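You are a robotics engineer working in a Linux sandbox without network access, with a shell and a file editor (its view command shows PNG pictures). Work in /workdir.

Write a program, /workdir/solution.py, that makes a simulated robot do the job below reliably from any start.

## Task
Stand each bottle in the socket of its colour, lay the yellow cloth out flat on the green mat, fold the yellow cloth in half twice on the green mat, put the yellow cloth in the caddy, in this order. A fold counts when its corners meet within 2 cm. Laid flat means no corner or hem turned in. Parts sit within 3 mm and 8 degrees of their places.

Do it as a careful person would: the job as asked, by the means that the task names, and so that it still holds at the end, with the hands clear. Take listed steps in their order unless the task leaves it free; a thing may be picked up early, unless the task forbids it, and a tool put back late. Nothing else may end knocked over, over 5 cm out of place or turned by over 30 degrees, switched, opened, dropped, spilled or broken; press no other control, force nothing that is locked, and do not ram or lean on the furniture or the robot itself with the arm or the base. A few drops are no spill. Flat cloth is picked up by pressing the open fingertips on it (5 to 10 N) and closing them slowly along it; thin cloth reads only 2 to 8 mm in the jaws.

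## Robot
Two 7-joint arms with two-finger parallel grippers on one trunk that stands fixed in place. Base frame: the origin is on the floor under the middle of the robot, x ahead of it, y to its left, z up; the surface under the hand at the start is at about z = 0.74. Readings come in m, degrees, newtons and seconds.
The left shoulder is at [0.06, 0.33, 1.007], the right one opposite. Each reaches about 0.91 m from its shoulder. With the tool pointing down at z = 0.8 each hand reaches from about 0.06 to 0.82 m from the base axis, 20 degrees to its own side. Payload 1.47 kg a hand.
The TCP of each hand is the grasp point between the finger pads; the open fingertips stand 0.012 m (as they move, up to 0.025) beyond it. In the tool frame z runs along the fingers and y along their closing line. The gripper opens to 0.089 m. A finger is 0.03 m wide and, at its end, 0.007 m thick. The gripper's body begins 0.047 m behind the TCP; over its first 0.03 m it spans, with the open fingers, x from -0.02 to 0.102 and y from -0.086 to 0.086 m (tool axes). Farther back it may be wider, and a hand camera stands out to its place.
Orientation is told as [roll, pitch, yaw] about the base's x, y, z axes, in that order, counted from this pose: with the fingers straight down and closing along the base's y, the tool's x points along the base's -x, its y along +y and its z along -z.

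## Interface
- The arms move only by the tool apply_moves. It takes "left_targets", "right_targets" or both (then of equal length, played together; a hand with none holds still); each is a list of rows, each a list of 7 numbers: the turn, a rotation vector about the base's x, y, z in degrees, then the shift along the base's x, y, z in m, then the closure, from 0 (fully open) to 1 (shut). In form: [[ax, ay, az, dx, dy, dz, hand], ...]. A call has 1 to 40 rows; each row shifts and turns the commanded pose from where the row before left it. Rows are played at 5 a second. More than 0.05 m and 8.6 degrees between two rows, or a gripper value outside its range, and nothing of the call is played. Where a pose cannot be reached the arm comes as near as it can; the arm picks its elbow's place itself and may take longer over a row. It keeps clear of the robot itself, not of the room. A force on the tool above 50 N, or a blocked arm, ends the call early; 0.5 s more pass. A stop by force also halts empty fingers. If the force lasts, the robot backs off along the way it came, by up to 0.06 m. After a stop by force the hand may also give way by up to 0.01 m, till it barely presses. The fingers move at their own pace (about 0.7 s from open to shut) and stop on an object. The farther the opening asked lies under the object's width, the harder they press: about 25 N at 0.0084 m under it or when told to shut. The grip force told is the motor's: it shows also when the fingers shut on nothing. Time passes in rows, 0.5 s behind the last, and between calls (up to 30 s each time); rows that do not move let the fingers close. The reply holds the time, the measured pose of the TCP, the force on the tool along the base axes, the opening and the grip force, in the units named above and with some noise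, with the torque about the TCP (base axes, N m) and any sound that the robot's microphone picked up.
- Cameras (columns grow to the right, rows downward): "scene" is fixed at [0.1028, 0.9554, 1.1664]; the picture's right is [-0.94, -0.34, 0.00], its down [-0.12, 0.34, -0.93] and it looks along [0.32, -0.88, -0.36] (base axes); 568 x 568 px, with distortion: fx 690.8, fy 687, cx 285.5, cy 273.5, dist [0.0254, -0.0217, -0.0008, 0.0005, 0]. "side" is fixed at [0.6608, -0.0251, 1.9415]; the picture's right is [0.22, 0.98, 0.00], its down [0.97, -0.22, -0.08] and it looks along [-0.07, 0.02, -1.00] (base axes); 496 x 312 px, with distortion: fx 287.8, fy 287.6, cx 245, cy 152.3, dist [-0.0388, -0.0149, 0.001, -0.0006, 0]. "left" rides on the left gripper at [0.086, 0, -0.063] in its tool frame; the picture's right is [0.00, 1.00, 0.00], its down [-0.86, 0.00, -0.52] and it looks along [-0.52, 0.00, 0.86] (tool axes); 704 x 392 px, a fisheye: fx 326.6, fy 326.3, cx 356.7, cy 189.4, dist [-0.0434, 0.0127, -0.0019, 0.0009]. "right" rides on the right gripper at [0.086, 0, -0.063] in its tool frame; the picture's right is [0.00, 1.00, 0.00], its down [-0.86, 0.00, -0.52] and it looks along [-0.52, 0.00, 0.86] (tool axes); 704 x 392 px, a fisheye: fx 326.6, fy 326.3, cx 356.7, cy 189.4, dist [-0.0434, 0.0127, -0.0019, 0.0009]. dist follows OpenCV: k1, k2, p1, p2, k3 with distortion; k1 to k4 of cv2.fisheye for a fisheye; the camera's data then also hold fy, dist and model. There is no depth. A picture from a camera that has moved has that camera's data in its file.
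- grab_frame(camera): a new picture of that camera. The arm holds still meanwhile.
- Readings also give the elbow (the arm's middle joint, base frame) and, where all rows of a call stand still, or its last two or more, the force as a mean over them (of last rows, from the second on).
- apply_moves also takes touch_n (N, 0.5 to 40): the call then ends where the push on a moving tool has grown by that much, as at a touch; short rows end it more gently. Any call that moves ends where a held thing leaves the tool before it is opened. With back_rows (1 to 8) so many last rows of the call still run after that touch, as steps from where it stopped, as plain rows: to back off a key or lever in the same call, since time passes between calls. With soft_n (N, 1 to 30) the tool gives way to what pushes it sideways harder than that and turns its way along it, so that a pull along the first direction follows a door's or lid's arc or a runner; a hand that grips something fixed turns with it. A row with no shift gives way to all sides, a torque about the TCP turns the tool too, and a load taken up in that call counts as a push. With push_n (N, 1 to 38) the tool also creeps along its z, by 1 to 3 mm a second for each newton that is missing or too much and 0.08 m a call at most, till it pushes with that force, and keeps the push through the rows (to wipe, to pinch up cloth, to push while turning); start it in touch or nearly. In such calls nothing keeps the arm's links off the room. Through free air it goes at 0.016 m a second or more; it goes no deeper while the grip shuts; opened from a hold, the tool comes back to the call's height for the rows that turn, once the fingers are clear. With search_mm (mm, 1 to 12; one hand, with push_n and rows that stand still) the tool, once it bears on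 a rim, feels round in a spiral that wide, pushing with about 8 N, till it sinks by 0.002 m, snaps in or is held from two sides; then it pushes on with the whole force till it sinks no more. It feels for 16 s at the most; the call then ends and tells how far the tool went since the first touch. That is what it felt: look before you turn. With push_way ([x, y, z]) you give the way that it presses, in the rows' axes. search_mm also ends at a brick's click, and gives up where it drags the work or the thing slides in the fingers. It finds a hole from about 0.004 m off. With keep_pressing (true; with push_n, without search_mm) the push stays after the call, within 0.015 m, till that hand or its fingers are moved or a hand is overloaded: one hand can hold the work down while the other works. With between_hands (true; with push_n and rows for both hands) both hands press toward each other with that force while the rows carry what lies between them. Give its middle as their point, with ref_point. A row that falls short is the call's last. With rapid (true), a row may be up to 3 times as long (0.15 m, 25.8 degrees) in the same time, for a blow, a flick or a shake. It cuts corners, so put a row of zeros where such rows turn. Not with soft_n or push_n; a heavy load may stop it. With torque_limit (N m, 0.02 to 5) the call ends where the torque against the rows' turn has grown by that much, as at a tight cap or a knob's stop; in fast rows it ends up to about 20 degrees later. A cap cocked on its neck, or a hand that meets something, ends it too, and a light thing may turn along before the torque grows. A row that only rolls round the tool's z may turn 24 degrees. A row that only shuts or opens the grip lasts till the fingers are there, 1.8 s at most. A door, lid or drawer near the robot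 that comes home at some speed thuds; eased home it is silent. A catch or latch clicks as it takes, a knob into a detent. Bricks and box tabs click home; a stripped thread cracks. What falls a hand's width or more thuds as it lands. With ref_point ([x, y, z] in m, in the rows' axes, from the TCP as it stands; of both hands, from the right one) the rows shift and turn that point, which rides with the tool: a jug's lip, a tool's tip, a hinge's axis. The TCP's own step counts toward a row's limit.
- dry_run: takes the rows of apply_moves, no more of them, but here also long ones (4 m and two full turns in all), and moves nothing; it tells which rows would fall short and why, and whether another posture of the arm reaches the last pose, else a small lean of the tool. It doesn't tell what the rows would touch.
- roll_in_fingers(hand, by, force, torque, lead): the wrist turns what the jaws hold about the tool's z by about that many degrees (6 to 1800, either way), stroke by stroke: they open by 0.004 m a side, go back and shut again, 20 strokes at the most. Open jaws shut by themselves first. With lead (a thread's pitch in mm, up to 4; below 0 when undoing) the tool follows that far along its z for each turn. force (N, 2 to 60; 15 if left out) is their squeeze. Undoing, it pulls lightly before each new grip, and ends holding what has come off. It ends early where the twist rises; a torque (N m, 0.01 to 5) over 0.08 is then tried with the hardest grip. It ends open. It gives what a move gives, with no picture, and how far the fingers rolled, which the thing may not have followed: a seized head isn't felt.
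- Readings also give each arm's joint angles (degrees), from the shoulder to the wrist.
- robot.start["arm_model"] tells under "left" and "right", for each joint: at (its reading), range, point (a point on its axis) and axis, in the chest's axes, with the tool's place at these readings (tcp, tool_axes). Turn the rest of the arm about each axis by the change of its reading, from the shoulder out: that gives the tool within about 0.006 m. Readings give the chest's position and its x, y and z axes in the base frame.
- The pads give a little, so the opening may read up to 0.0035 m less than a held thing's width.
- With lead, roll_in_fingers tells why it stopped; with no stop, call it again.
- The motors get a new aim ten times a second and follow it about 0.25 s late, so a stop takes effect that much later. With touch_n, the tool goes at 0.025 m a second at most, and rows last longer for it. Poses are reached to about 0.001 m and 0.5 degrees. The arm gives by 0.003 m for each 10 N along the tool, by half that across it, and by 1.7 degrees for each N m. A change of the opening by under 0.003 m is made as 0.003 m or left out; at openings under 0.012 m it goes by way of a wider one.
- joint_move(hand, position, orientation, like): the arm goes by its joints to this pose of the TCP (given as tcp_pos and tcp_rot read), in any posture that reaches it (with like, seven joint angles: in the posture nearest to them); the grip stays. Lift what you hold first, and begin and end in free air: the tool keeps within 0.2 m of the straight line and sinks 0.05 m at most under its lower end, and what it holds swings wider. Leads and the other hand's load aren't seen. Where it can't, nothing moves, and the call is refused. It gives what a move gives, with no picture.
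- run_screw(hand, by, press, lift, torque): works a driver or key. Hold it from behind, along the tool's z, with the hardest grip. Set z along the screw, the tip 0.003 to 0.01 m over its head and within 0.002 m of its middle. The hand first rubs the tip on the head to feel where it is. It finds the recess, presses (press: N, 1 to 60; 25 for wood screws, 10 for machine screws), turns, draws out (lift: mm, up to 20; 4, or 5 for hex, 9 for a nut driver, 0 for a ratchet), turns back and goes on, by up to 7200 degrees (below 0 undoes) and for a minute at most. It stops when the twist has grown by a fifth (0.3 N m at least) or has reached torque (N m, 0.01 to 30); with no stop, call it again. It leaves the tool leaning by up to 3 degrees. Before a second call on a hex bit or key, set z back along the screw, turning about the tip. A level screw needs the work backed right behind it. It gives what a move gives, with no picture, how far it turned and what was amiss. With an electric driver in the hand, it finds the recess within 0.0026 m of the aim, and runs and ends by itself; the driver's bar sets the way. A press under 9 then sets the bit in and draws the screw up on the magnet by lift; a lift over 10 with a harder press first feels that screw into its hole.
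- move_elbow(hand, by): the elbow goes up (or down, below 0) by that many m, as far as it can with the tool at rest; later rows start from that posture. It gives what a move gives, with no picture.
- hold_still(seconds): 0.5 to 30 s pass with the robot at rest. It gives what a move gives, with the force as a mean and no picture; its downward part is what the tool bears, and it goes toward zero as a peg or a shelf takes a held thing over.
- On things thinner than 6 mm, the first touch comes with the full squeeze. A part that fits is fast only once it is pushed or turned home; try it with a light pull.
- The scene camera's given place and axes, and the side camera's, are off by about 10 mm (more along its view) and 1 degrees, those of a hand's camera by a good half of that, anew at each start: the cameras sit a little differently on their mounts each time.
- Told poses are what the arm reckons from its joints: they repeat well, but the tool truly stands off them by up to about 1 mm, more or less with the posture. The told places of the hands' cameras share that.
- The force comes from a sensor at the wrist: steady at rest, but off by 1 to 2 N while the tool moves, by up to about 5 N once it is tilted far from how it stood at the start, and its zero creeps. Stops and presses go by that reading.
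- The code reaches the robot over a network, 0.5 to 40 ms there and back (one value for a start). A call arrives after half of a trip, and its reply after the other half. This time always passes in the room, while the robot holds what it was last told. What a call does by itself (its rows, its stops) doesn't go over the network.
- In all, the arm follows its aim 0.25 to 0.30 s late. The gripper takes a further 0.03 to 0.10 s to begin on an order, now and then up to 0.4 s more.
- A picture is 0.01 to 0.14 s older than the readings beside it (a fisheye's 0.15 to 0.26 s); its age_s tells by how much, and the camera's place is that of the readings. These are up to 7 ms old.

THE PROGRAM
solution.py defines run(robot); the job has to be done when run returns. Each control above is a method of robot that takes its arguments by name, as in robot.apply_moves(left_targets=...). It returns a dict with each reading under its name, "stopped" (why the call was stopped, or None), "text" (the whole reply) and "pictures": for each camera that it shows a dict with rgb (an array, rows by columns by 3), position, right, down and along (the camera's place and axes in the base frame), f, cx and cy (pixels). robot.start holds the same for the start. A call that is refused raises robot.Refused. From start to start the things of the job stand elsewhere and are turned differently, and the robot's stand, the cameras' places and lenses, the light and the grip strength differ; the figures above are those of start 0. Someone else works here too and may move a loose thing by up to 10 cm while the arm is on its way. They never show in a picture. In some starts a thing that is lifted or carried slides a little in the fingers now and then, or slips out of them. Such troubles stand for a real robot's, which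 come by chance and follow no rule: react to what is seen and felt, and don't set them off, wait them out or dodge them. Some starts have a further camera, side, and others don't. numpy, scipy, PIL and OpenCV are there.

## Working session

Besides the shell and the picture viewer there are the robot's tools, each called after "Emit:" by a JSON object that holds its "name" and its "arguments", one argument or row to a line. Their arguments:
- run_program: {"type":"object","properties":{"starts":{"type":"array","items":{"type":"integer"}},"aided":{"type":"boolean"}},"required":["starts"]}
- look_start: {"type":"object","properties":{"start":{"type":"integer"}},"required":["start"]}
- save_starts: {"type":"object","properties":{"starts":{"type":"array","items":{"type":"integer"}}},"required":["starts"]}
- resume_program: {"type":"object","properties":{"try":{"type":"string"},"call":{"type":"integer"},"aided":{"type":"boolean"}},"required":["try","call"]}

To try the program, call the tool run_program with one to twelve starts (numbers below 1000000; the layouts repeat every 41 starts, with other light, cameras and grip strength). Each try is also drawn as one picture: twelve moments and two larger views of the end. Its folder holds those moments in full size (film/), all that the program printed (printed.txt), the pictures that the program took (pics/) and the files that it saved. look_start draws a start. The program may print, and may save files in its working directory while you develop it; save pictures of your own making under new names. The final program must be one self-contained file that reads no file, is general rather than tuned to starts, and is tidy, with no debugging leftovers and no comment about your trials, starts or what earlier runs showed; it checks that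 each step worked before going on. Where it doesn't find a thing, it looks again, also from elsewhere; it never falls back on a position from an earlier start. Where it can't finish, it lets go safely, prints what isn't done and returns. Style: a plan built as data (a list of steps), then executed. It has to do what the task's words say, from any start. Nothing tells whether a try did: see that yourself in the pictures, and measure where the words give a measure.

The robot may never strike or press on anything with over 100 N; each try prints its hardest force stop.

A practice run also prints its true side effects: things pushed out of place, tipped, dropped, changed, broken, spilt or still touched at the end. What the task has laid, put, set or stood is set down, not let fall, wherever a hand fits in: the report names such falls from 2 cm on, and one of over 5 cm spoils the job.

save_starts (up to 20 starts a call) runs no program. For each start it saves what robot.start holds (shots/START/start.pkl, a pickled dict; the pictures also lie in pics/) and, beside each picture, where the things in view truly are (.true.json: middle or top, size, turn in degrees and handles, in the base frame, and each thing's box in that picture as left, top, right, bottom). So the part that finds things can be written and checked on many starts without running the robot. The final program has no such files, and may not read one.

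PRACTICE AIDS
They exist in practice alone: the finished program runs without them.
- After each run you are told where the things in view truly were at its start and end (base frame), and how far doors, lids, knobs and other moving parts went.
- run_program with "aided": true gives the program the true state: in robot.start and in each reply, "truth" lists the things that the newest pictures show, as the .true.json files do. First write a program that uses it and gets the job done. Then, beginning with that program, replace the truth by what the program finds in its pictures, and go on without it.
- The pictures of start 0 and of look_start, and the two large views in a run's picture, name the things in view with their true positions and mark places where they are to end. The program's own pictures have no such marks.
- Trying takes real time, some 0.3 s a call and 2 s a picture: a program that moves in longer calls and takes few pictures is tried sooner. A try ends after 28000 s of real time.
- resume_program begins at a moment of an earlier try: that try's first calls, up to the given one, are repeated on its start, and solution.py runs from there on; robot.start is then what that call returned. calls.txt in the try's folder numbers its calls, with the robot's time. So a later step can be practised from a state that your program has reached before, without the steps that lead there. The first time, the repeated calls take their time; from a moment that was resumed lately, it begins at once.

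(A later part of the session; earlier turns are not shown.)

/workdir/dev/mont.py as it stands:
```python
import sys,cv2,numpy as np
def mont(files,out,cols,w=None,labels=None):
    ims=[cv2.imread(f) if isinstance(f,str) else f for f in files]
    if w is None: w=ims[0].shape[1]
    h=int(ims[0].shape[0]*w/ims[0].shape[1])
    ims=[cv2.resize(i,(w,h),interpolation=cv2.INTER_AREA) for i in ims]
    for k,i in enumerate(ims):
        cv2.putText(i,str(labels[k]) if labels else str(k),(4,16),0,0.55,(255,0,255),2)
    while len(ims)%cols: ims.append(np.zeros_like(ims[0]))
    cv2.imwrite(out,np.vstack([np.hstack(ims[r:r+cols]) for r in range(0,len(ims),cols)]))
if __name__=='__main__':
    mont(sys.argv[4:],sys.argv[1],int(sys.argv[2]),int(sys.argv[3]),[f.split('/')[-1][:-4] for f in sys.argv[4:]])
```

Emit:
{"name": "resume_program", "arguments": {
  "try": "runs/090_start44",
  "call": 91,
  "aided": true
}}

```text
start 44: the program ran to its end; ended at 198 s after 22 calls; force stops 0; side effects: none; picture: runs/095_start44/film.png
truly, at the start (base frame, m): bike wash bottle middle [0.318, -0.117, 0.803], turned -110.0 degrees; wet lube bottle middle [0.31, -0.039, 0.799], turned -97.0 degrees; chain cleaner bottle middle [0.32, 0.035, 0.798], turned -84.0 degrees; dry lube bottle middle [0.422, 0.037, 0.799], turned -70.0 degrees; frame polish bottle middle [0.415, -0.035, 0.794], turned -70.0 degrees; tyre sealant bottle middle [0.424, -0.115, 0.801], turned -70.0 degrees; yellow cloth middle [0.466, 0.319, 0.761], its own corners [[0.502, 0.196, 0.743], [0.498, 0.315, 0.741], [0.348, 0.428, 0.741], [0.551, 0.316, 0.746]], 30% lying open; green mat top [0.51, 0.125, 0.74], turned -90.0 degrees; caddy top [0.375, -0.041, 0.744], turned -90.0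 degrees; folded red jersey middle [0.405, -0.375, 0.771], turned -89.0 degrees; folded red jersey middle [0.415, -0.371, 0.75], turned -91.0 degrees; care caddy middle [0.41, -0.075, 0.755], turned -90.0 degrees
truly, at the end (base frame, m): bike wash bottle middle [0.318, -0.117, 0.803], turned -110.0 degrees; wet lube bottle middle [0.31, -0.039, 0.799], turned -97.0 degrees; chain cleaner bottle middle [0.32, 0.035, 0.798], turned -84.0 degrees; dry lube bottle middle [0.422, 0.037, 0.799], turned -70.0 degrees; frame polish bottle middle [0.415, -0.035, 0.794], turned -70.0 degrees; tyre sealant bottle middle [0.424, -0.115, 0.801], turned -70.0 degrees; yellow cloth middle [0.375, 0.387, 0.745], its own corners [[0.3, 0.462, 0.752], [0.3, 0.46, 0.749], [0.3, 0.461, 0.748], [0.307, 0.426, 0.747]], 26% lying open; green mat top [0.51, 0.125, 0.74], turned -90.0 degrees; caddy top [0.375, -0.041, 0.744], turned -90.0 degrees; new bearing middle [0.538, 0.613, 0.762], turned -90.0 degrees; scrap tin middle [0.625, 0.575, 0.754], turned -90.0 degrees; care caddy middle [0.41, -0.075, 0.755], turned -90.0 degrees
# look 2 start A0.52 |0.51 z 10 10 9 4 t169
# pinched 4.8 from 43
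#  up g3.0 -70,-22,18 -71,111,-88 -72,112,-89 -62,-26,-6 D171
#  down g3.0 -72,2,28 -75,30,0 -76,31,-1 -60,-6,-4 D41
# look 7 fold_second A0.26 box 154 158 158 159 f9 |0.26 z 12 9 8 7 d 37 xy 37 t198
#  [[300.0, 462.0, 12.0], [300.0, 460.0, 9.0], [300.0, 461.0, 8.0], [307.0, 426.0, 7.0]]
```

Emit:
{"name": "resume_program", "arguments": {
  "try": "runs/090_start44",
  "call": 91,
  "aided": true
}}

```text
start 44: the program ran to its end; ended at 197 s after 22 calls; force stops 0; side effects: none; picture: runs/096_start44/film.png
truly, at the start (base frame, m): bike wash bottle middle [0.318, -0.117, 0.803], turned -110.0 degrees; wet lube bottle middle [0.31, -0.039, 0.799], turned -97.0 degrees; chain cleaner bottle middle [0.32, 0.035, 0.798], turned -84.0 degrees; dry lube bottle middle [0.422, 0.037, 0.799], turned -70.0 degrees; frame polish bottle middle [0.415, -0.035, 0.794], turned -70.0 degrees; tyre sealant bottle middle [0.424, -0.115, 0.801], turned -70.0 degrees; yellow cloth middle [0.466, 0.319, 0.761], its own corners [[0.502, 0.196, 0.743], [0.498, 0.315, 0.741], [0.348, 0.428, 0.741], [0.551, 0.316, 0.746]], 30% lying open; green mat top [0.51, 0.125, 0.74], turned -90.0 degrees; caddy top [0.375, -0.041, 0.744], turned -90.0 degrees; folded red jersey middle [0.405, -0.375, 0.771], turned -89.0 degrees; folded red jersey middle [0.415, -0.371, 0.75], turned -91.0 degrees; care caddy middle [0.41, -0.075, 0.755], turned -90.0 degrees
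truly, at the end (base frame, m): bike wash bottle middle [0.318, -0.117, 0.803], turned -110.0 degrees; wet lube bottle middle [0.31, -0.039, 0.799], turned -97.0 degrees; chain cleaner bottle middle [0.32, 0.035, 0.798], turned -84.0 degrees; dry lube bottle middle [0.422, 0.037, 0.799], turned -70.0 degrees; frame polish bottle middle [0.415, -0.035, 0.794], turned -70.0 degrees; tyre sealant bottle middle [0.424, -0.115, 0.801], turned -70.0 degrees; yellow cloth middle [0.369, 0.368, 0.747], its own corners [[0.318, 0.383, 0.76], [0.304, 0.466, 0.75], [0.302, 0.466, 0.749], [0.305, 0.268, 0.743]], 32% lying open; green mat top [0.51, 0.125, 0.74], turned -90.0 degrees; caddy top [0.375, -0.041, 0.744], turned -90.0 degrees; new bearing middle [0.538, 0.613, 0.762], turned -90.0 degrees; scrap tin middle [0.625, 0.575, 0.754], turned -90.0 degrees; care caddy middle [0.41, -0.075, 0.755], turned -90.0 degrees
# look 2 start A0.52 |0.51 z 10 10 9 4 t170
# pinched 11.1 from 56
#  up g10.7 -60,-35,-10 -73,121,-76 -74,122,-77 -78,-95,-84 D217
#  down g10.4 -57,-34,15 -74,50,-1 -75,50,-2 -73,-147,-8 D197
# look 7 fold_second A0.32 box 155 156 174 217 f19 |0.32 z 20 10 9 3 d 198 xy 198 t197
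#  [[318.0, 383.0, 20.0], [304.0, 466.0, 10.0], [302.0, 466.0, 9.0], [305.0, 268.0, 3.0]]
```

```bash
cd /workdir/dev; cat > hands2.py <<'E'
import glob,cv2,sys,numpy as np
from mont import mont
ims=[]
for r in sys.argv[1:]:
    fs=[f for f in sorted(glob.glob('/workdir/runs/%s/pics/*left.png'%r))][-4:]
    ims+=[cv2.resize(cv2.imread(f)[40:392,137:577],None,fx=0.9,fy=0.9,interpolation=cv2.INTER_AREA) for f in fs]
mont(ims,'m1.png',4)
E
python3 hands2.py 095_start44 096_start44
```

```text
(no output)
```

View /workdir/dev/m1.png

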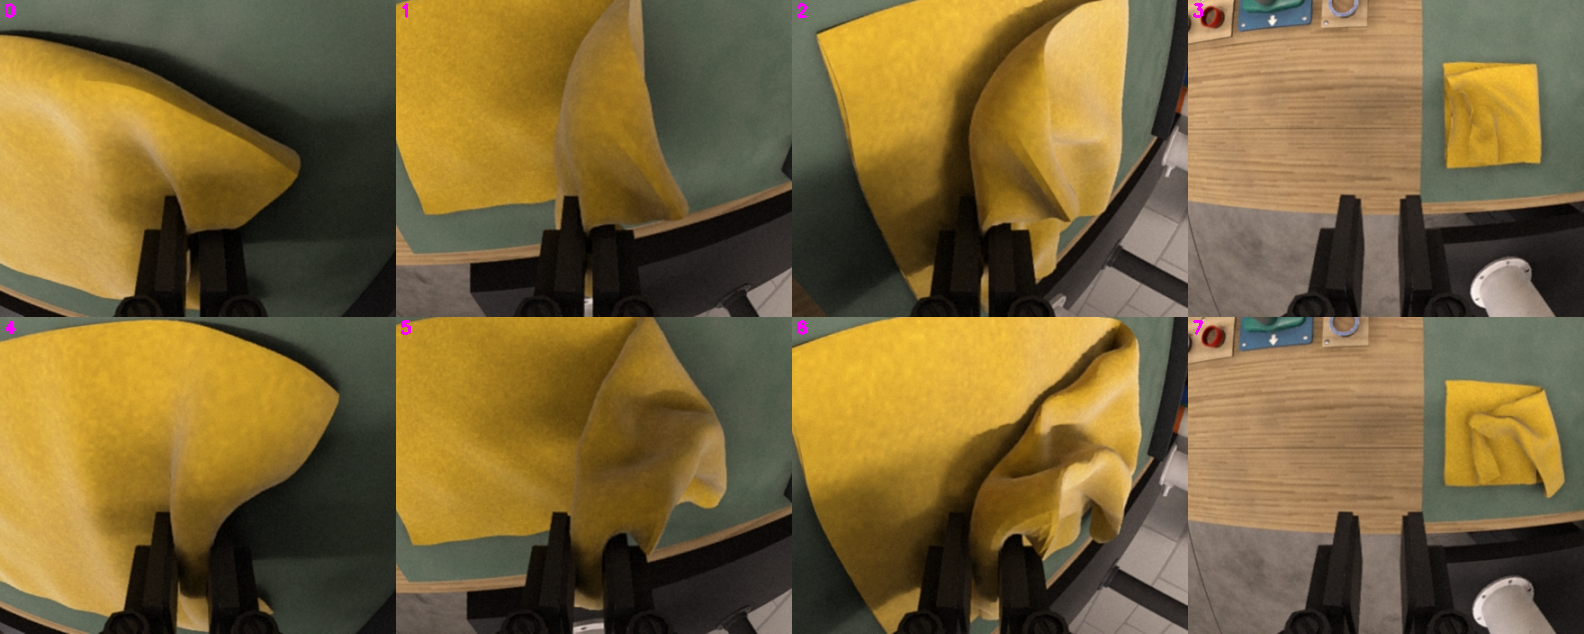

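```bash
cd /workdir/dev; ls; wc -l src/*; cat mk.sh; cat src/10_core.py
```

```text
a1.py
a2.py
a3.py
a4.py
a5.py
a6.py
a7.py
a8.py
a9.py
b1.py
b2.py
b3.py
b4.py
b5.py
b6.py
b7.py
b8.py
b9.py
base.py
both.py
c1.py
c2.py
c3.py
c4.py
c5.py
dbg.py
geo.py
hands.py
hands2.py
kin.py
last.sh
lim.py
m1.png
m2.png
mk.sh
mock.py
mont.py
off.py
old_60_scoop.py
rep.py
res.py
s1.py
sc.py
scn.py
smoke.py
smoke2.py
snap.py
sol.py
src
src_v1
src_v2
summ.py
t1.py
t10.py
t11.py
t12.py
t13.py
t14.py
t15.py
t16.py
t17.py
t18.py
t19.py
t2.py
t20.py
t21.py
t22.py
t23.py
t24.py
t3.py
t4.py
t5.py
t6.py
t7.py
t8.py
t9.py
top.py
u1.py
u2.py
u3.py
u4.py
u5.py
u6.py
u7.py
u8.py
u9.py
v1.py
v2.py
v3.py
v4.py
v5.py
v6.py
v7.py
w1.py
w2.py
w3.py
w4.py
w5.py
w6.py
x1.py
x2.py
x3.py
x4.py
y1.py
y2.py
y3.py
  482 src/10_core.py
  223 src/20_caddy.py
  150 src/25_cloth.py
  109 src/30_job.py
  151 src/40_bottles.py
   74 src/45_room.py
  230 src/50_spread.py
  146 src/60_fold.py
   84 src/70_plan.py
 1649 total
#!/bin/bash
# mk.sh [extra files]: build dev/sol.py from the parts; with extras also solution.py = parts + extras
cd /workdir; cat dev/src/*.py > dev/sol.py
if [ $# -gt 0 ]; then cat dev/sol.py dev/dbg.py "$@" > solution.py; fi
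"""Stand the bottles in their sockets, spread the cloth, fold it twice and put it in the caddy."""
from collections import Counter
from contextlib import suppress
from dataclasses import dataclass, field, replace
from itertools import permutations
from typing import Callable

import cv2
import numpy as np
from scipy import ndimage
from scipy.optimize import least_squares
from scipy.spatial.transform import Rotation

TABLE = 0.74
UP = np.array([0.0, 0.0, 1.0])
HANDS = ("left", "right")
SIDE = {"left": 1, "right": -1}
OTHER = {"left": "right", "right": "left"}
SHOULDER = {"left": np.array([0.06, 0.33, 1.007]), "right": np.array([0.06, -0.33, 1.007])}
ELBOW_OUT = {"left": 0.6, "right": 0.40}    # how far to its side each elbow may swing
ELBOW_LOW = 1.02                            # with the elbow that high the forearm clears the bottles
JOINT_MARGINS = (30, 6, 45, 6, 6, 6, 6)     # how far from its ends each joint is kept
HOVER = 0.145                               # fingertips that high clear every bottle
OPEN = 0.089
TIP = 0.025                                 # from the TCP to the tips of the shut fingers
FINGERS_DOWN = np.diag([-1.0, 1.0, -1.0])


class Trouble(Exception):
    """A step did not come out as it should."""


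# ---------------------------------------------------------------- geometry

def vec(*values):
    return np.array(values, float)


def norm(v):
    return np.linalg.norm(v, axis=-1)


def unit(v):
    v = np.asarray(v, float)
    return v / np.maximum(norm(v), 1e-12)[..., None]


def heading(degrees):
    a = np.radians(degrees)
    return np.stack([np.cos(a), np.sin(a)], axis=-1)


def bearing(v):
    return float(np.degrees(np.arctan2(v[1], v[0])))


def across(v):
    """The level vector a quarter turn to the left of v."""
    return np.stack([-v[..., 1], v[..., 0]], axis=-1)


def turned(points, degrees):
    c, s = heading(degrees)
    return np.asarray(points, float) @ np.array([[c, s], [-s, c]])


def at(xy, height=0.0):
    """Points that far above the table."""
    xy = np.asarray(xy, float)[..., :2]
    return np.concatenate([xy, np.zeros(xy.shape[:-1] + (1,)) + TABLE + height], axis=-1)


def wrap(degrees, middle=0.0):
    return (degrees - middle + 180.0) % 360.0 - 180.0 + middle


def to_segment(points, a, b):
    """Distances of points from the segment a-b."""
    t = np.clip((points - a) @ (b - a) / max((b - a) @ (b - a), 1e-12), 0, 1)
    return norm(points - a - t[..., None] * (b - a))


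def tilt(lean):
    """The turn that points downward fingers toward this level way, by its length in degrees."""
    return Rotation.from_rotvec([lean[1], -lean[0], 0.0], degrees=True)


@dataclass
class Pose:
    """Place of the shut fingertips, turn about the vertical, the level way in which the
    fingers lean (its length in degrees) and the opening (None: as it is)."""
    tip: np.ndarray
    yaw: float
    lean: np.ndarray = field(default_factory=lambda: np.zeros(2))
    gap: float = None

    @classmethod
    def of(cls, tip, turn, near_yaw, gap=None):
        """The pose of a hand turned so from fingers down; its yaw is counted near the one given."""
        along = turn.apply(-UP)
        lean = unit(along[:2]) * np.degrees(np.arccos(np.clip(-along[2], -1, 1)))
        return cls(tip, wrap(bearing((tilt(-lean) * turn).apply([1.0, 0.0, 0.0])), near_yaw), lean, gap)

    @property
    def turn(self):
        return tilt(self.lean) * Rotation.from_euler("z", self.yaw, degrees=True)

    @property
    def axes(self):
        return self.turn.as_matrix() @ FINGERS_DOWN

    @property
    def tcp(self):
        return self.tip - TIP * self.axes[:, 2]

    def shifted(self, by, **changes):
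        return replace(self, tip=self.tip + by, **changes)

    def toward(self, other, t):
        return Pose(self.tip + t * (other.tip - self.tip), self.yaw + t * (other.yaw - self.yaw),
                    self.lean + t * (other.lean - self.lean), self.gap + t * (other.gap - self.gap))


def extension(hand, pose):
    """The distance from the shoulder to the wrist at this pose."""
    along = pose.axes[:, 2]
    flange = pose.tcp - 0.247 * along - SHOULDER[hand]
    way = unit(flange) - 0.2 * UP
    return norm(flange - 0.076 * unit(way - along * (way @ along)))


def slack(hand, pose):
    """How much farther the arm could stretch or fold at this pose."""
    length = extension(hand, pose)
    return min(0.632 - length, length - 0.18)


def reachable(hand, pose):
    """The pose with as little lean, away from the shoulder or toward it, added as the arm needs."""
    outward = unit(pose.tip[:2] - SHOULDER[hand][:2]) * np.sign(extension(hand, pose) - 0.4)
    for extra in range(60):
        leaning = replace(pose, lean=pose.lean + extra * outward)
        if slack(hand, leaning) > 0:
            break
    return leaning


def gripper_boxes(gap):
    """Boxes that hold one half of the gripper, in the tool's axes."""
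    half = (gap or 0.0) / 2
    return np.array([((-0.015, half, -0.030), (0.015, half + 0.011, TIP)),
                     ((-0.016, half, -0.047), (0.016, half + 0.030, -0.030)),
                     ((-0.020, 0.0, -0.130), (0.020, half + 0.048, -0.047)),
                     ((-0.038, 0.0, -0.300), (0.038, 0.055, -0.050)),
                     ((0.0, 0.0, -0.130), (0.105, 0.030, -0.047)),
                     ((-0.062, 0.0, -0.130), (0.0, 0.030, -0.083))])


def gripper_points(pose):
    """Points all over the gripper at this pose."""
    shares = np.moveaxis(np.mgrid[0:1:3j, 0:1:2j, 0:1:4j], 0, -1).reshape(-1, 1, 3)
    low, high = np.moveaxis(gripper_boxes(pose.gap), 1, 0)
    points = (low + shares * (high - low)).reshape(-1, 3)
    return pose.tcp + np.vstack([points, points * (1, -1, 1)]) @ pose.axes.T


def clearance(pose, points):
    """The least distance between the gripper at this pose and these points."""
    q = (points - pose.tcp) @ pose.axes
    q[:, 1] = abs(q[:, 1])
    boxes = gripper_boxes(pose.gap)
    beyond = np.maximum(boxes[:, 0] - q[:, None], q[:, None] - boxes[:, 1])
    return float((norm(beyond.clip(0)) + beyond.max(axis=2).clip(None, 0)).min(initial=1.0))


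def easy_yaw(hand, tip):
    """The yaw at which the last joint stands in the middle of its range."""
    return bearing(tip[:2] - SHOULDER[hand][:2]) + 180.0 * SIDE[hand]


def yaw_fits(hand, pose, margin=15.0):
    return abs(pose.yaw - easy_yaw(hand, pose.tip)) < 180.0 - margin


# ---------------------------------------------------------------- cameras

class View:
    """A picture with its camera. mount corrects the told camera: a turn and a shift in its axes."""

    def __init__(self, picture, mount):
        self.rgb = np.ascontiguousarray(picture["rgb"])
        u, _, vt = np.linalg.svd(np.array([picture[k] for k in ("right", "down", "along")], float).T)
        self.told_axes, self.told_place = u @ vt, np.array(picture["position"], float)
        self.focus = vec(picture["f"], picture.get("fy", picture["f"]))
        self.centre = vec(picture["cx"], picture["cy"])
        self.dist = np.array(picture["dist"], float)
        self.mount = mount
        hsv = cv2.cvtColor(cv2.GaussianBlur(self.rgb, (0, 0), 0.7).astype(np.float32) / 255, cv2.COLOR_RGB2HSV)
        self.hue, self.sat, self.val = cv2.split(hsv)
        self.mat = (abs(self.hue - 118) < 52) & (self.sat > 0.08) & (self.sat < 0.36) & (self.val > 0.2)
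        self.mat_rgb = np.median(self.rgb[self.mat], axis=0) if self.mat.sum() > 2000 else vec(105, 122, 102)
        self.mat_level = self.mat_rgb.max() / 255

    @property
    def axes(self):
        return self.told_axes @ Rotation.from_rotvec(self.mount[:3]).as_matrix()

    @property
    def place(self):
        return self.told_place + self.told_axes @ self.mount[3:]

    def project(self, points):
        q = (np.asarray(points, float) - self.place) @ self.axes
        r = np.hypot(q[..., 0], q[..., 1]) + 1e-12
        t = np.minimum(np.arctan2(r, q[..., 2]), 1.6)
        stretch = t * (1 + t * t * np.polyval(self.dist[::-1], t * t)) / r
        return q[..., :2] * stretch[..., None] * self.focus + self.centre

    def rays(self, pixels):
        n = (np.asarray(pixels, float) - self.centre) / self.focus
        t = seen = np.maximum(norm(n), 1e-9)
        for _ in range(6):
            t = seen / (1 + t * t * np.polyval(self.dist[::-1], t * t))
        q = np.concatenate([n * (np.sin(t) / seen)[..., None], np.cos(t)[..., None]], axis=-1)
        return q @ self.axes.T

    def hit(self, pixels, height=0.0):
        rays = self.rays(pixels)
        return self.place + rays * ((TABLE + height - self.place[2]) / rays[..., 2])[..., None]

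    def inside(self, pixels):
        rows, columns = self.hue.shape
        return ((pixels > 2) & (pixels < (columns - 3, rows - 3))).all(axis=-1) & (norm(pixels - self.centre) < 340)

    def clear(self, pixels):
        """Which pixels lie inside and are not hidden by the hand's own, nearly shut fingers."""
        below = pixels[..., 1] - self.centre[1] - 20
        wedge = (below > 0) & (abs(pixels[..., 0] - self.centre[0]) < 70 + 0.5 * below + 2 * (below - 110).clip(0))
        return self.inside(pixels) & ~wedge

    def tones(self):
        """How much more red and how much less blue than the mat each pixel is."""
        tone = np.log((cv2.GaussianBlur(self.rgb.astype(np.float32), (0, 0), 0.7) + 4) / (self.mat_rgb + 4))
        return tone[..., 0] - tone[..., 1], tone[..., 1] - tone[..., 2]

    def colour(self, hue):
        """How much each pixel is of that strong hue (None: white), from 0 to 1."""
        if hue is None:
            bright = np.clip((self.val * (1 - self.sat) / self.mat_level - 0.85) / 0.25, 0, 1)
            return bright * np.clip((0.36 - self.sat) / 0.08, 0, 1) * ~self.mat
        width = 7 if 15 < hue < 60 else 15
        near = np.clip((width + 4 - abs(wrap(self.hue - hue))) / 4, 0, 1)
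        return near * np.clip((self.sat - (0.58 if 15 < hue < 60 else 0.38)) / 0.08, 0, 1) * (self.val > 0.1)


def sample(image, pixels):
    """The image at these pixels (any shape of at least two axes); 0 outside."""
    if not pixels.size:
        return np.zeros(pixels.shape[:-1] + image.shape[2:])
    grid = pixels.reshape(-1, pixels.shape[-2], 2).astype(np.float32)
    out = cv2.remap(image.astype(np.float32), grid[..., 0], grid[..., 1], cv2.INTER_LINEAR)
    return out.reshape(pixels.shape[:-1] + image.shape[2:])


class Grid:
    """A level raster over the table: rows along x, columns along y."""

    def __init__(self, low, high, cell):
        self.low, self.cell = np.asarray(low, float), cell
        self.shape = tuple(int(n) for n in np.round((np.asarray(high) - self.low) / cell))
        self.xy = self.low + cell * np.moveaxis(np.indices(self.shape), 0, -1)

    def index(self, xy):
        return (np.asarray(xy)[..., :2] - self.low) / self.cell

    def read(self, image, xy, outside=0.0):
        index = np.moveaxis(self.index(xy), -1, 0)
        values = ndimage.map_coordinates(image.astype(float), index.reshape(2, -1), order=1, cval=outside)
        return values.reshape(index.shape[1:])

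    def ring_mean(self, image, inner, outer):
        n = int(outer / self.cell) + 1
        r = self.cell * np.hypot(*np.mgrid[-n:n + 1, -n:n + 1])
        kernel = ((r >= inner) & (r <= outer)).astype(np.float32)
        return cv2.filter2D(image.astype(np.float32), -1, kernel / kernel.sum())

    def peak(self, image):
        index = np.unravel_index(np.argmax(image), self.shape)
        return self.xy[index].copy(), float(image[index])


# ---------------------------------------------------------------- arms

class Chain:
    """An arm's joints, to foresee which postures a way of the hand leads through."""

    def __init__(self, hand, model, chest):
        self.hand = hand
        self.zero, self.range = np.array(model["at"]), np.array(model["range"])
        self.points, self.lines = np.array(model["point"]) + chest, unit(model["axis"])
        self.tcp, self.axes = np.array(model["tcp"]) + chest, np.array(model["tool_axes"]).T

    def solve(self, angles):
        """The TCP, the tool's axes, the Jacobian, and the places of the elbow and of its housing."""
        turn, shift, points, lines = np.eye(3), np.zeros(3), [], []
        for point, line, angle in zip(self.points, self.lines, np.radians(angles - self.zero)):
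            points.append(turn @ point + shift)
            lines.append(turn @ line)
            turn = turn @ cv2.Rodrigues(line * angle)[0]
            shift = points[-1] - turn @ point
        tcp = turn @ self.tcp + shift
        jacobian = np.hstack([np.cross(lines, tcp - np.array(points)), lines]).T
        return tcp, turn @ self.axes, jacobian, np.array([points[3], points[3] - 0.095 * lines[3]])

    def track(self, angles, tcp, axes):
        for _ in range(2):
            here, turn, jacobian, _ = self.solve(angles)
            miss = np.append(tcp - here, cv2.Rodrigues(axes @ turn.T)[0])
            angles = angles + np.degrees(jacobian.T @ np.linalg.solve(jacobian @ jacobian.T + 1e-5 * np.eye(6), miss))
        return angles

    def swivels(self, start):
        """Other postures for the same pose of the tool, that the joints reach with the tool straying and sinking little."""
        tcp, axes = self.solve(start)[:2]
        mirrored = self.track(wrap(start * vec(1, -1, 1, 1, 1, 1, 1) + vec(180, 0, 180, 0, 0, 0, 0)), tcp, axes)
        ends = [(angles, sign * np.linalg.svd(self.solve(angles)[2])[2][-1]) for angles in (start, mirrored) for sign in (1, -1)]
        for _ in range(24):
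            for k, (angles, way) in enumerate(ends):
                free = np.linalg.svd(self.solve(angles)[2])[2][-1]
                way = free * np.sign(free @ way)
                ends[k] = angles, _ = self.track(angles + 12 * way, tcp, axes), way
                strays = np.array([self.solve(start + t * (angles - start))[0] - tcp for t in (0.25, 0.5, 0.75)])
                if norm(strays).max() < 0.09 and -strays[:, 2].min() < max(tcp[2] - TIP - TABLE - HOVER, 0.008):
                    yield angles

    def strains(self, angles, path):
        """For each pose: above 0 where a joint comes to its end, or the elbow too far in, out or down."""
        side = SIDE[self.hand]
        for pose in path:
            angles = self.track(angles, pose.tcp, pose.axes)
            beyond = (np.maximum(angles - self.range[:, 1], self.range[:, 0] - angles) + JOINT_MARGINS).max()
            elbow = self.solve(angles)[3]
            inward = min(0.17, 0.2 + 0.4 * side * pose.tcp[1]) - side * elbow[0, 1]
            outward = (side * elbow[:, 1]).max() - ELBOW_OUT[self.hand]
            yield max(outward, 0.3 * inward, ELBOW_LOW - elbow[:, 2].min(), 0.001 * beyond)

    def rate(self, angles, path):
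        """For how many poses of the path the arm stays unstrained, and how much it has to spare just after them."""
        worst = np.maximum.accumulate(list(self.strains(angles, path)))
        return int((worst <= 0).sum()), -worst[min((worst <= 0).sum() + 2, len(path) - 1)]

    def best_posture(self, angles, path):
        """The posture from which the arm gets farthest along the path unstrained (None: this one)."""
        best, rating = None, self.rate(angles, path)
        if rating[0] < len(path):
            rating = (rating[0], rating[1] + 0.005)
            for other in self.swivels(angles):
                rating, best = max((rating, best), (self.rate(other, path), other), key=lambda option: option[0])
                if rating > (len(path), 0.015):
                    break
        return best


def between(start, goal, count):
    goal = replace(goal, gap=start.gap) if goal.gap is None else goal
    return [start.toward(goal, k / count) for k in range(1, count + 1)]


def rows_needed(start, goal, step, turn):
    swing = np.hypot(goal.yaw - start.yaw, norm(goal.lean - start.lean))
    return max(1, int(np.ceil(max(norm(goal.tip - start.tip) / step, swing / turn))))


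class Arms:
    """Moves the hands through poses and takes their pictures."""

    def __init__(self, robot):
        self.robot, self.reply = robot, robot.start
        self.asked_gap = {h: 0.0 if self.reply[h + "_finger_force"] > 2 else min(self.gap(h), OPEN) for h in HANDS}
        self.mount = {h: np.zeros(6) for h in HANDS}
        self.chain = {h: Chain(h, robot.start["arm_model"][h], robot.start["chest position"]) for h in HANDS}

    def angles(self, hand):
        return np.array(self.reply[hand + "_joint angles"])

    def gap(self, hand):
        return self.reply[hand + "_finger_gap"]

    def holds(self, hand):
        return self.asked_gap[hand] == 0 and self.gap(hand) > 0.0005

    def pose(self, hand):
        turn = Rotation.from_euler("xyz", self.reply[hand + "_tcp_rot"], degrees=True)
        tip = np.array(self.reply[hand + "_tcp_pos"]) + TIP * turn.apply(-UP)
        return Pose.of(tip, turn, easy_yaw(hand, tip) + SIDE[hand] * self.angles(hand)[6], self.asked_gap[hand])

    @property
    def touched(self):
        return "as was asked" in self.reply["text"]

    @property
    def lost(self):
        return "left the tool" in self.reply["text"]

    def play(self, rows, **options):
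        """Plays rows (turn, shift, opening) for each hand, until they end or are stopped."""
        count = len(next(iter(rows.values())))
        for first in range(0, count, 40):
            part = {h: r[first:first + 40] for h, r in rows.items()}
            targets = {h + "_targets": [[*map(float, row[:6]), float(np.clip(1 - row[6] / OPEN, 0, 1))] for row in r]
                       for h, r in part.items()}
            self.reply = self.robot.apply_moves(**targets, **options)
            self.asked_gap.update({h: r[-1][6] for h, r in part.items()})
            if self.reply["stopped"]:
                if not (self.touched or self.lost or "search_mm" in options):
                    raise Trouble(self.reply["stopped"])
                return
            if "would meet" in self.reply["text"] or "out of reach" in self.reply["text"]:
                raise Trouble("an arm fell short of its way")

    def paths(self, ways, step, turn):
        """The poses, row by row and all hands in step, from where the hands are through their ways."""
        ways = {h: w if isinstance(w, list) else [w] for h, w in ways.items()}
        paths = {h: [self.pose(h)] for h in ways}
        for goals in zip(*ways.values()):
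            count = max(rows_needed(paths[h][-1], goal, step, turn) for h, goal in zip(ways, goals))
            for h, goal in zip(ways, goals):
                paths[h] += between(paths[h][-1], goal, count)
        return paths

    def follow(self, paths, rest=0, **options):
        rows = {h: [[*Rotation.from_matrix(b.axes @ a.axes.T).as_rotvec(degrees=True), *(b.tcp - a.tcp), b.gap]
                    for a, b in zip(path, path[1:])] for h, path in paths.items()}
        self.play({h: r + [[0] * 6 + [r[-1][6]]] * rest for h, r in rows.items()}, **options)

    def go(self, ways, step=0.04, turn=7.5, **options):
        """Takes each hand through its poses, and rests for so many rows."""
        self.follow(self.paths(ways, step, turn), **options)

    def meets(self, hand, pose, force, step=0.005):
        """Goes to the pose, feeling for things in the way. A touch counts when a second try confirms it."""
        for _ in range(2):
            self.go({hand: pose}, step=step, touch_n=force)
            if not self.touched:
                return False
        return True

    def tuck(self, hand, way):
        """In free air: swings the elbow to where it stays tucked in along that way. Tells for how many rows it does."""
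        chain, path = self.chain[hand], self.paths({hand: way}, 0.05, 12)[hand][1:]
        posture = chain.best_posture(self.angles(hand), path)
        if posture is not None:
            with suppress(self.robot.Refused):
                self.reply = self.robot.joint_move(hand=hand, position=self.reply[hand + "_tcp_pos"],
                                                   orientation=self.reply[hand + "_tcp_rot"], like=posture.tolist())
        return chain.rate(self.angles(hand), path)[0]

    def travel(self, ways, rest=0):
        """go, for empty hands in free air: in as many legs as it takes to keep the elbows tucked in."""
        paths = self.paths(ways, 0.04, 7.5)
        while len(next(iter(paths.values()))) > 1:
            count = max(min(self.tuck(hand, path[1:]) for hand, path in paths.items()), 3)
            last = count + 1 >= len(next(iter(paths.values())))
            self.follow({h: path[:count + 1] for h, path in paths.items()}, rest=rest * last)
            paths = {h: path[count:] for h, path in paths.items()}

    def set_gap(self, hands, gap, rest=0):
        self.play({h: [[0] * 6 + [gap]] * (1 + rest) for h in hands})

    def look(self, hand):
        return View(self.robot.grab_frame(camera=hand)["pictures"][hand], self.mount[hand])

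    def viewpoint(self, hand, xy, height, yaw, lean=22.0, gap=OPEN):
        """A pose, the fingers that high, from which the hand's camera looks at xy."""
        pose = Pose(at(xy, height), yaw, -lean * heading(yaw), gap)
        for _ in range(3):
            leaning = reachable(hand, pose)
            camera = leaning.tcp + leaning.axes @ vec(0.086, 0, -0.063)
            along = leaning.axes @ vec(-0.45, 0, 0.89)
            miss = np.asarray(xy) - (camera + along * (TABLE - camera[2]) / along[2])[:2]
            pose = pose.shifted(np.append(0.7 * miss, 0))
        return reachable(hand, pose)
```

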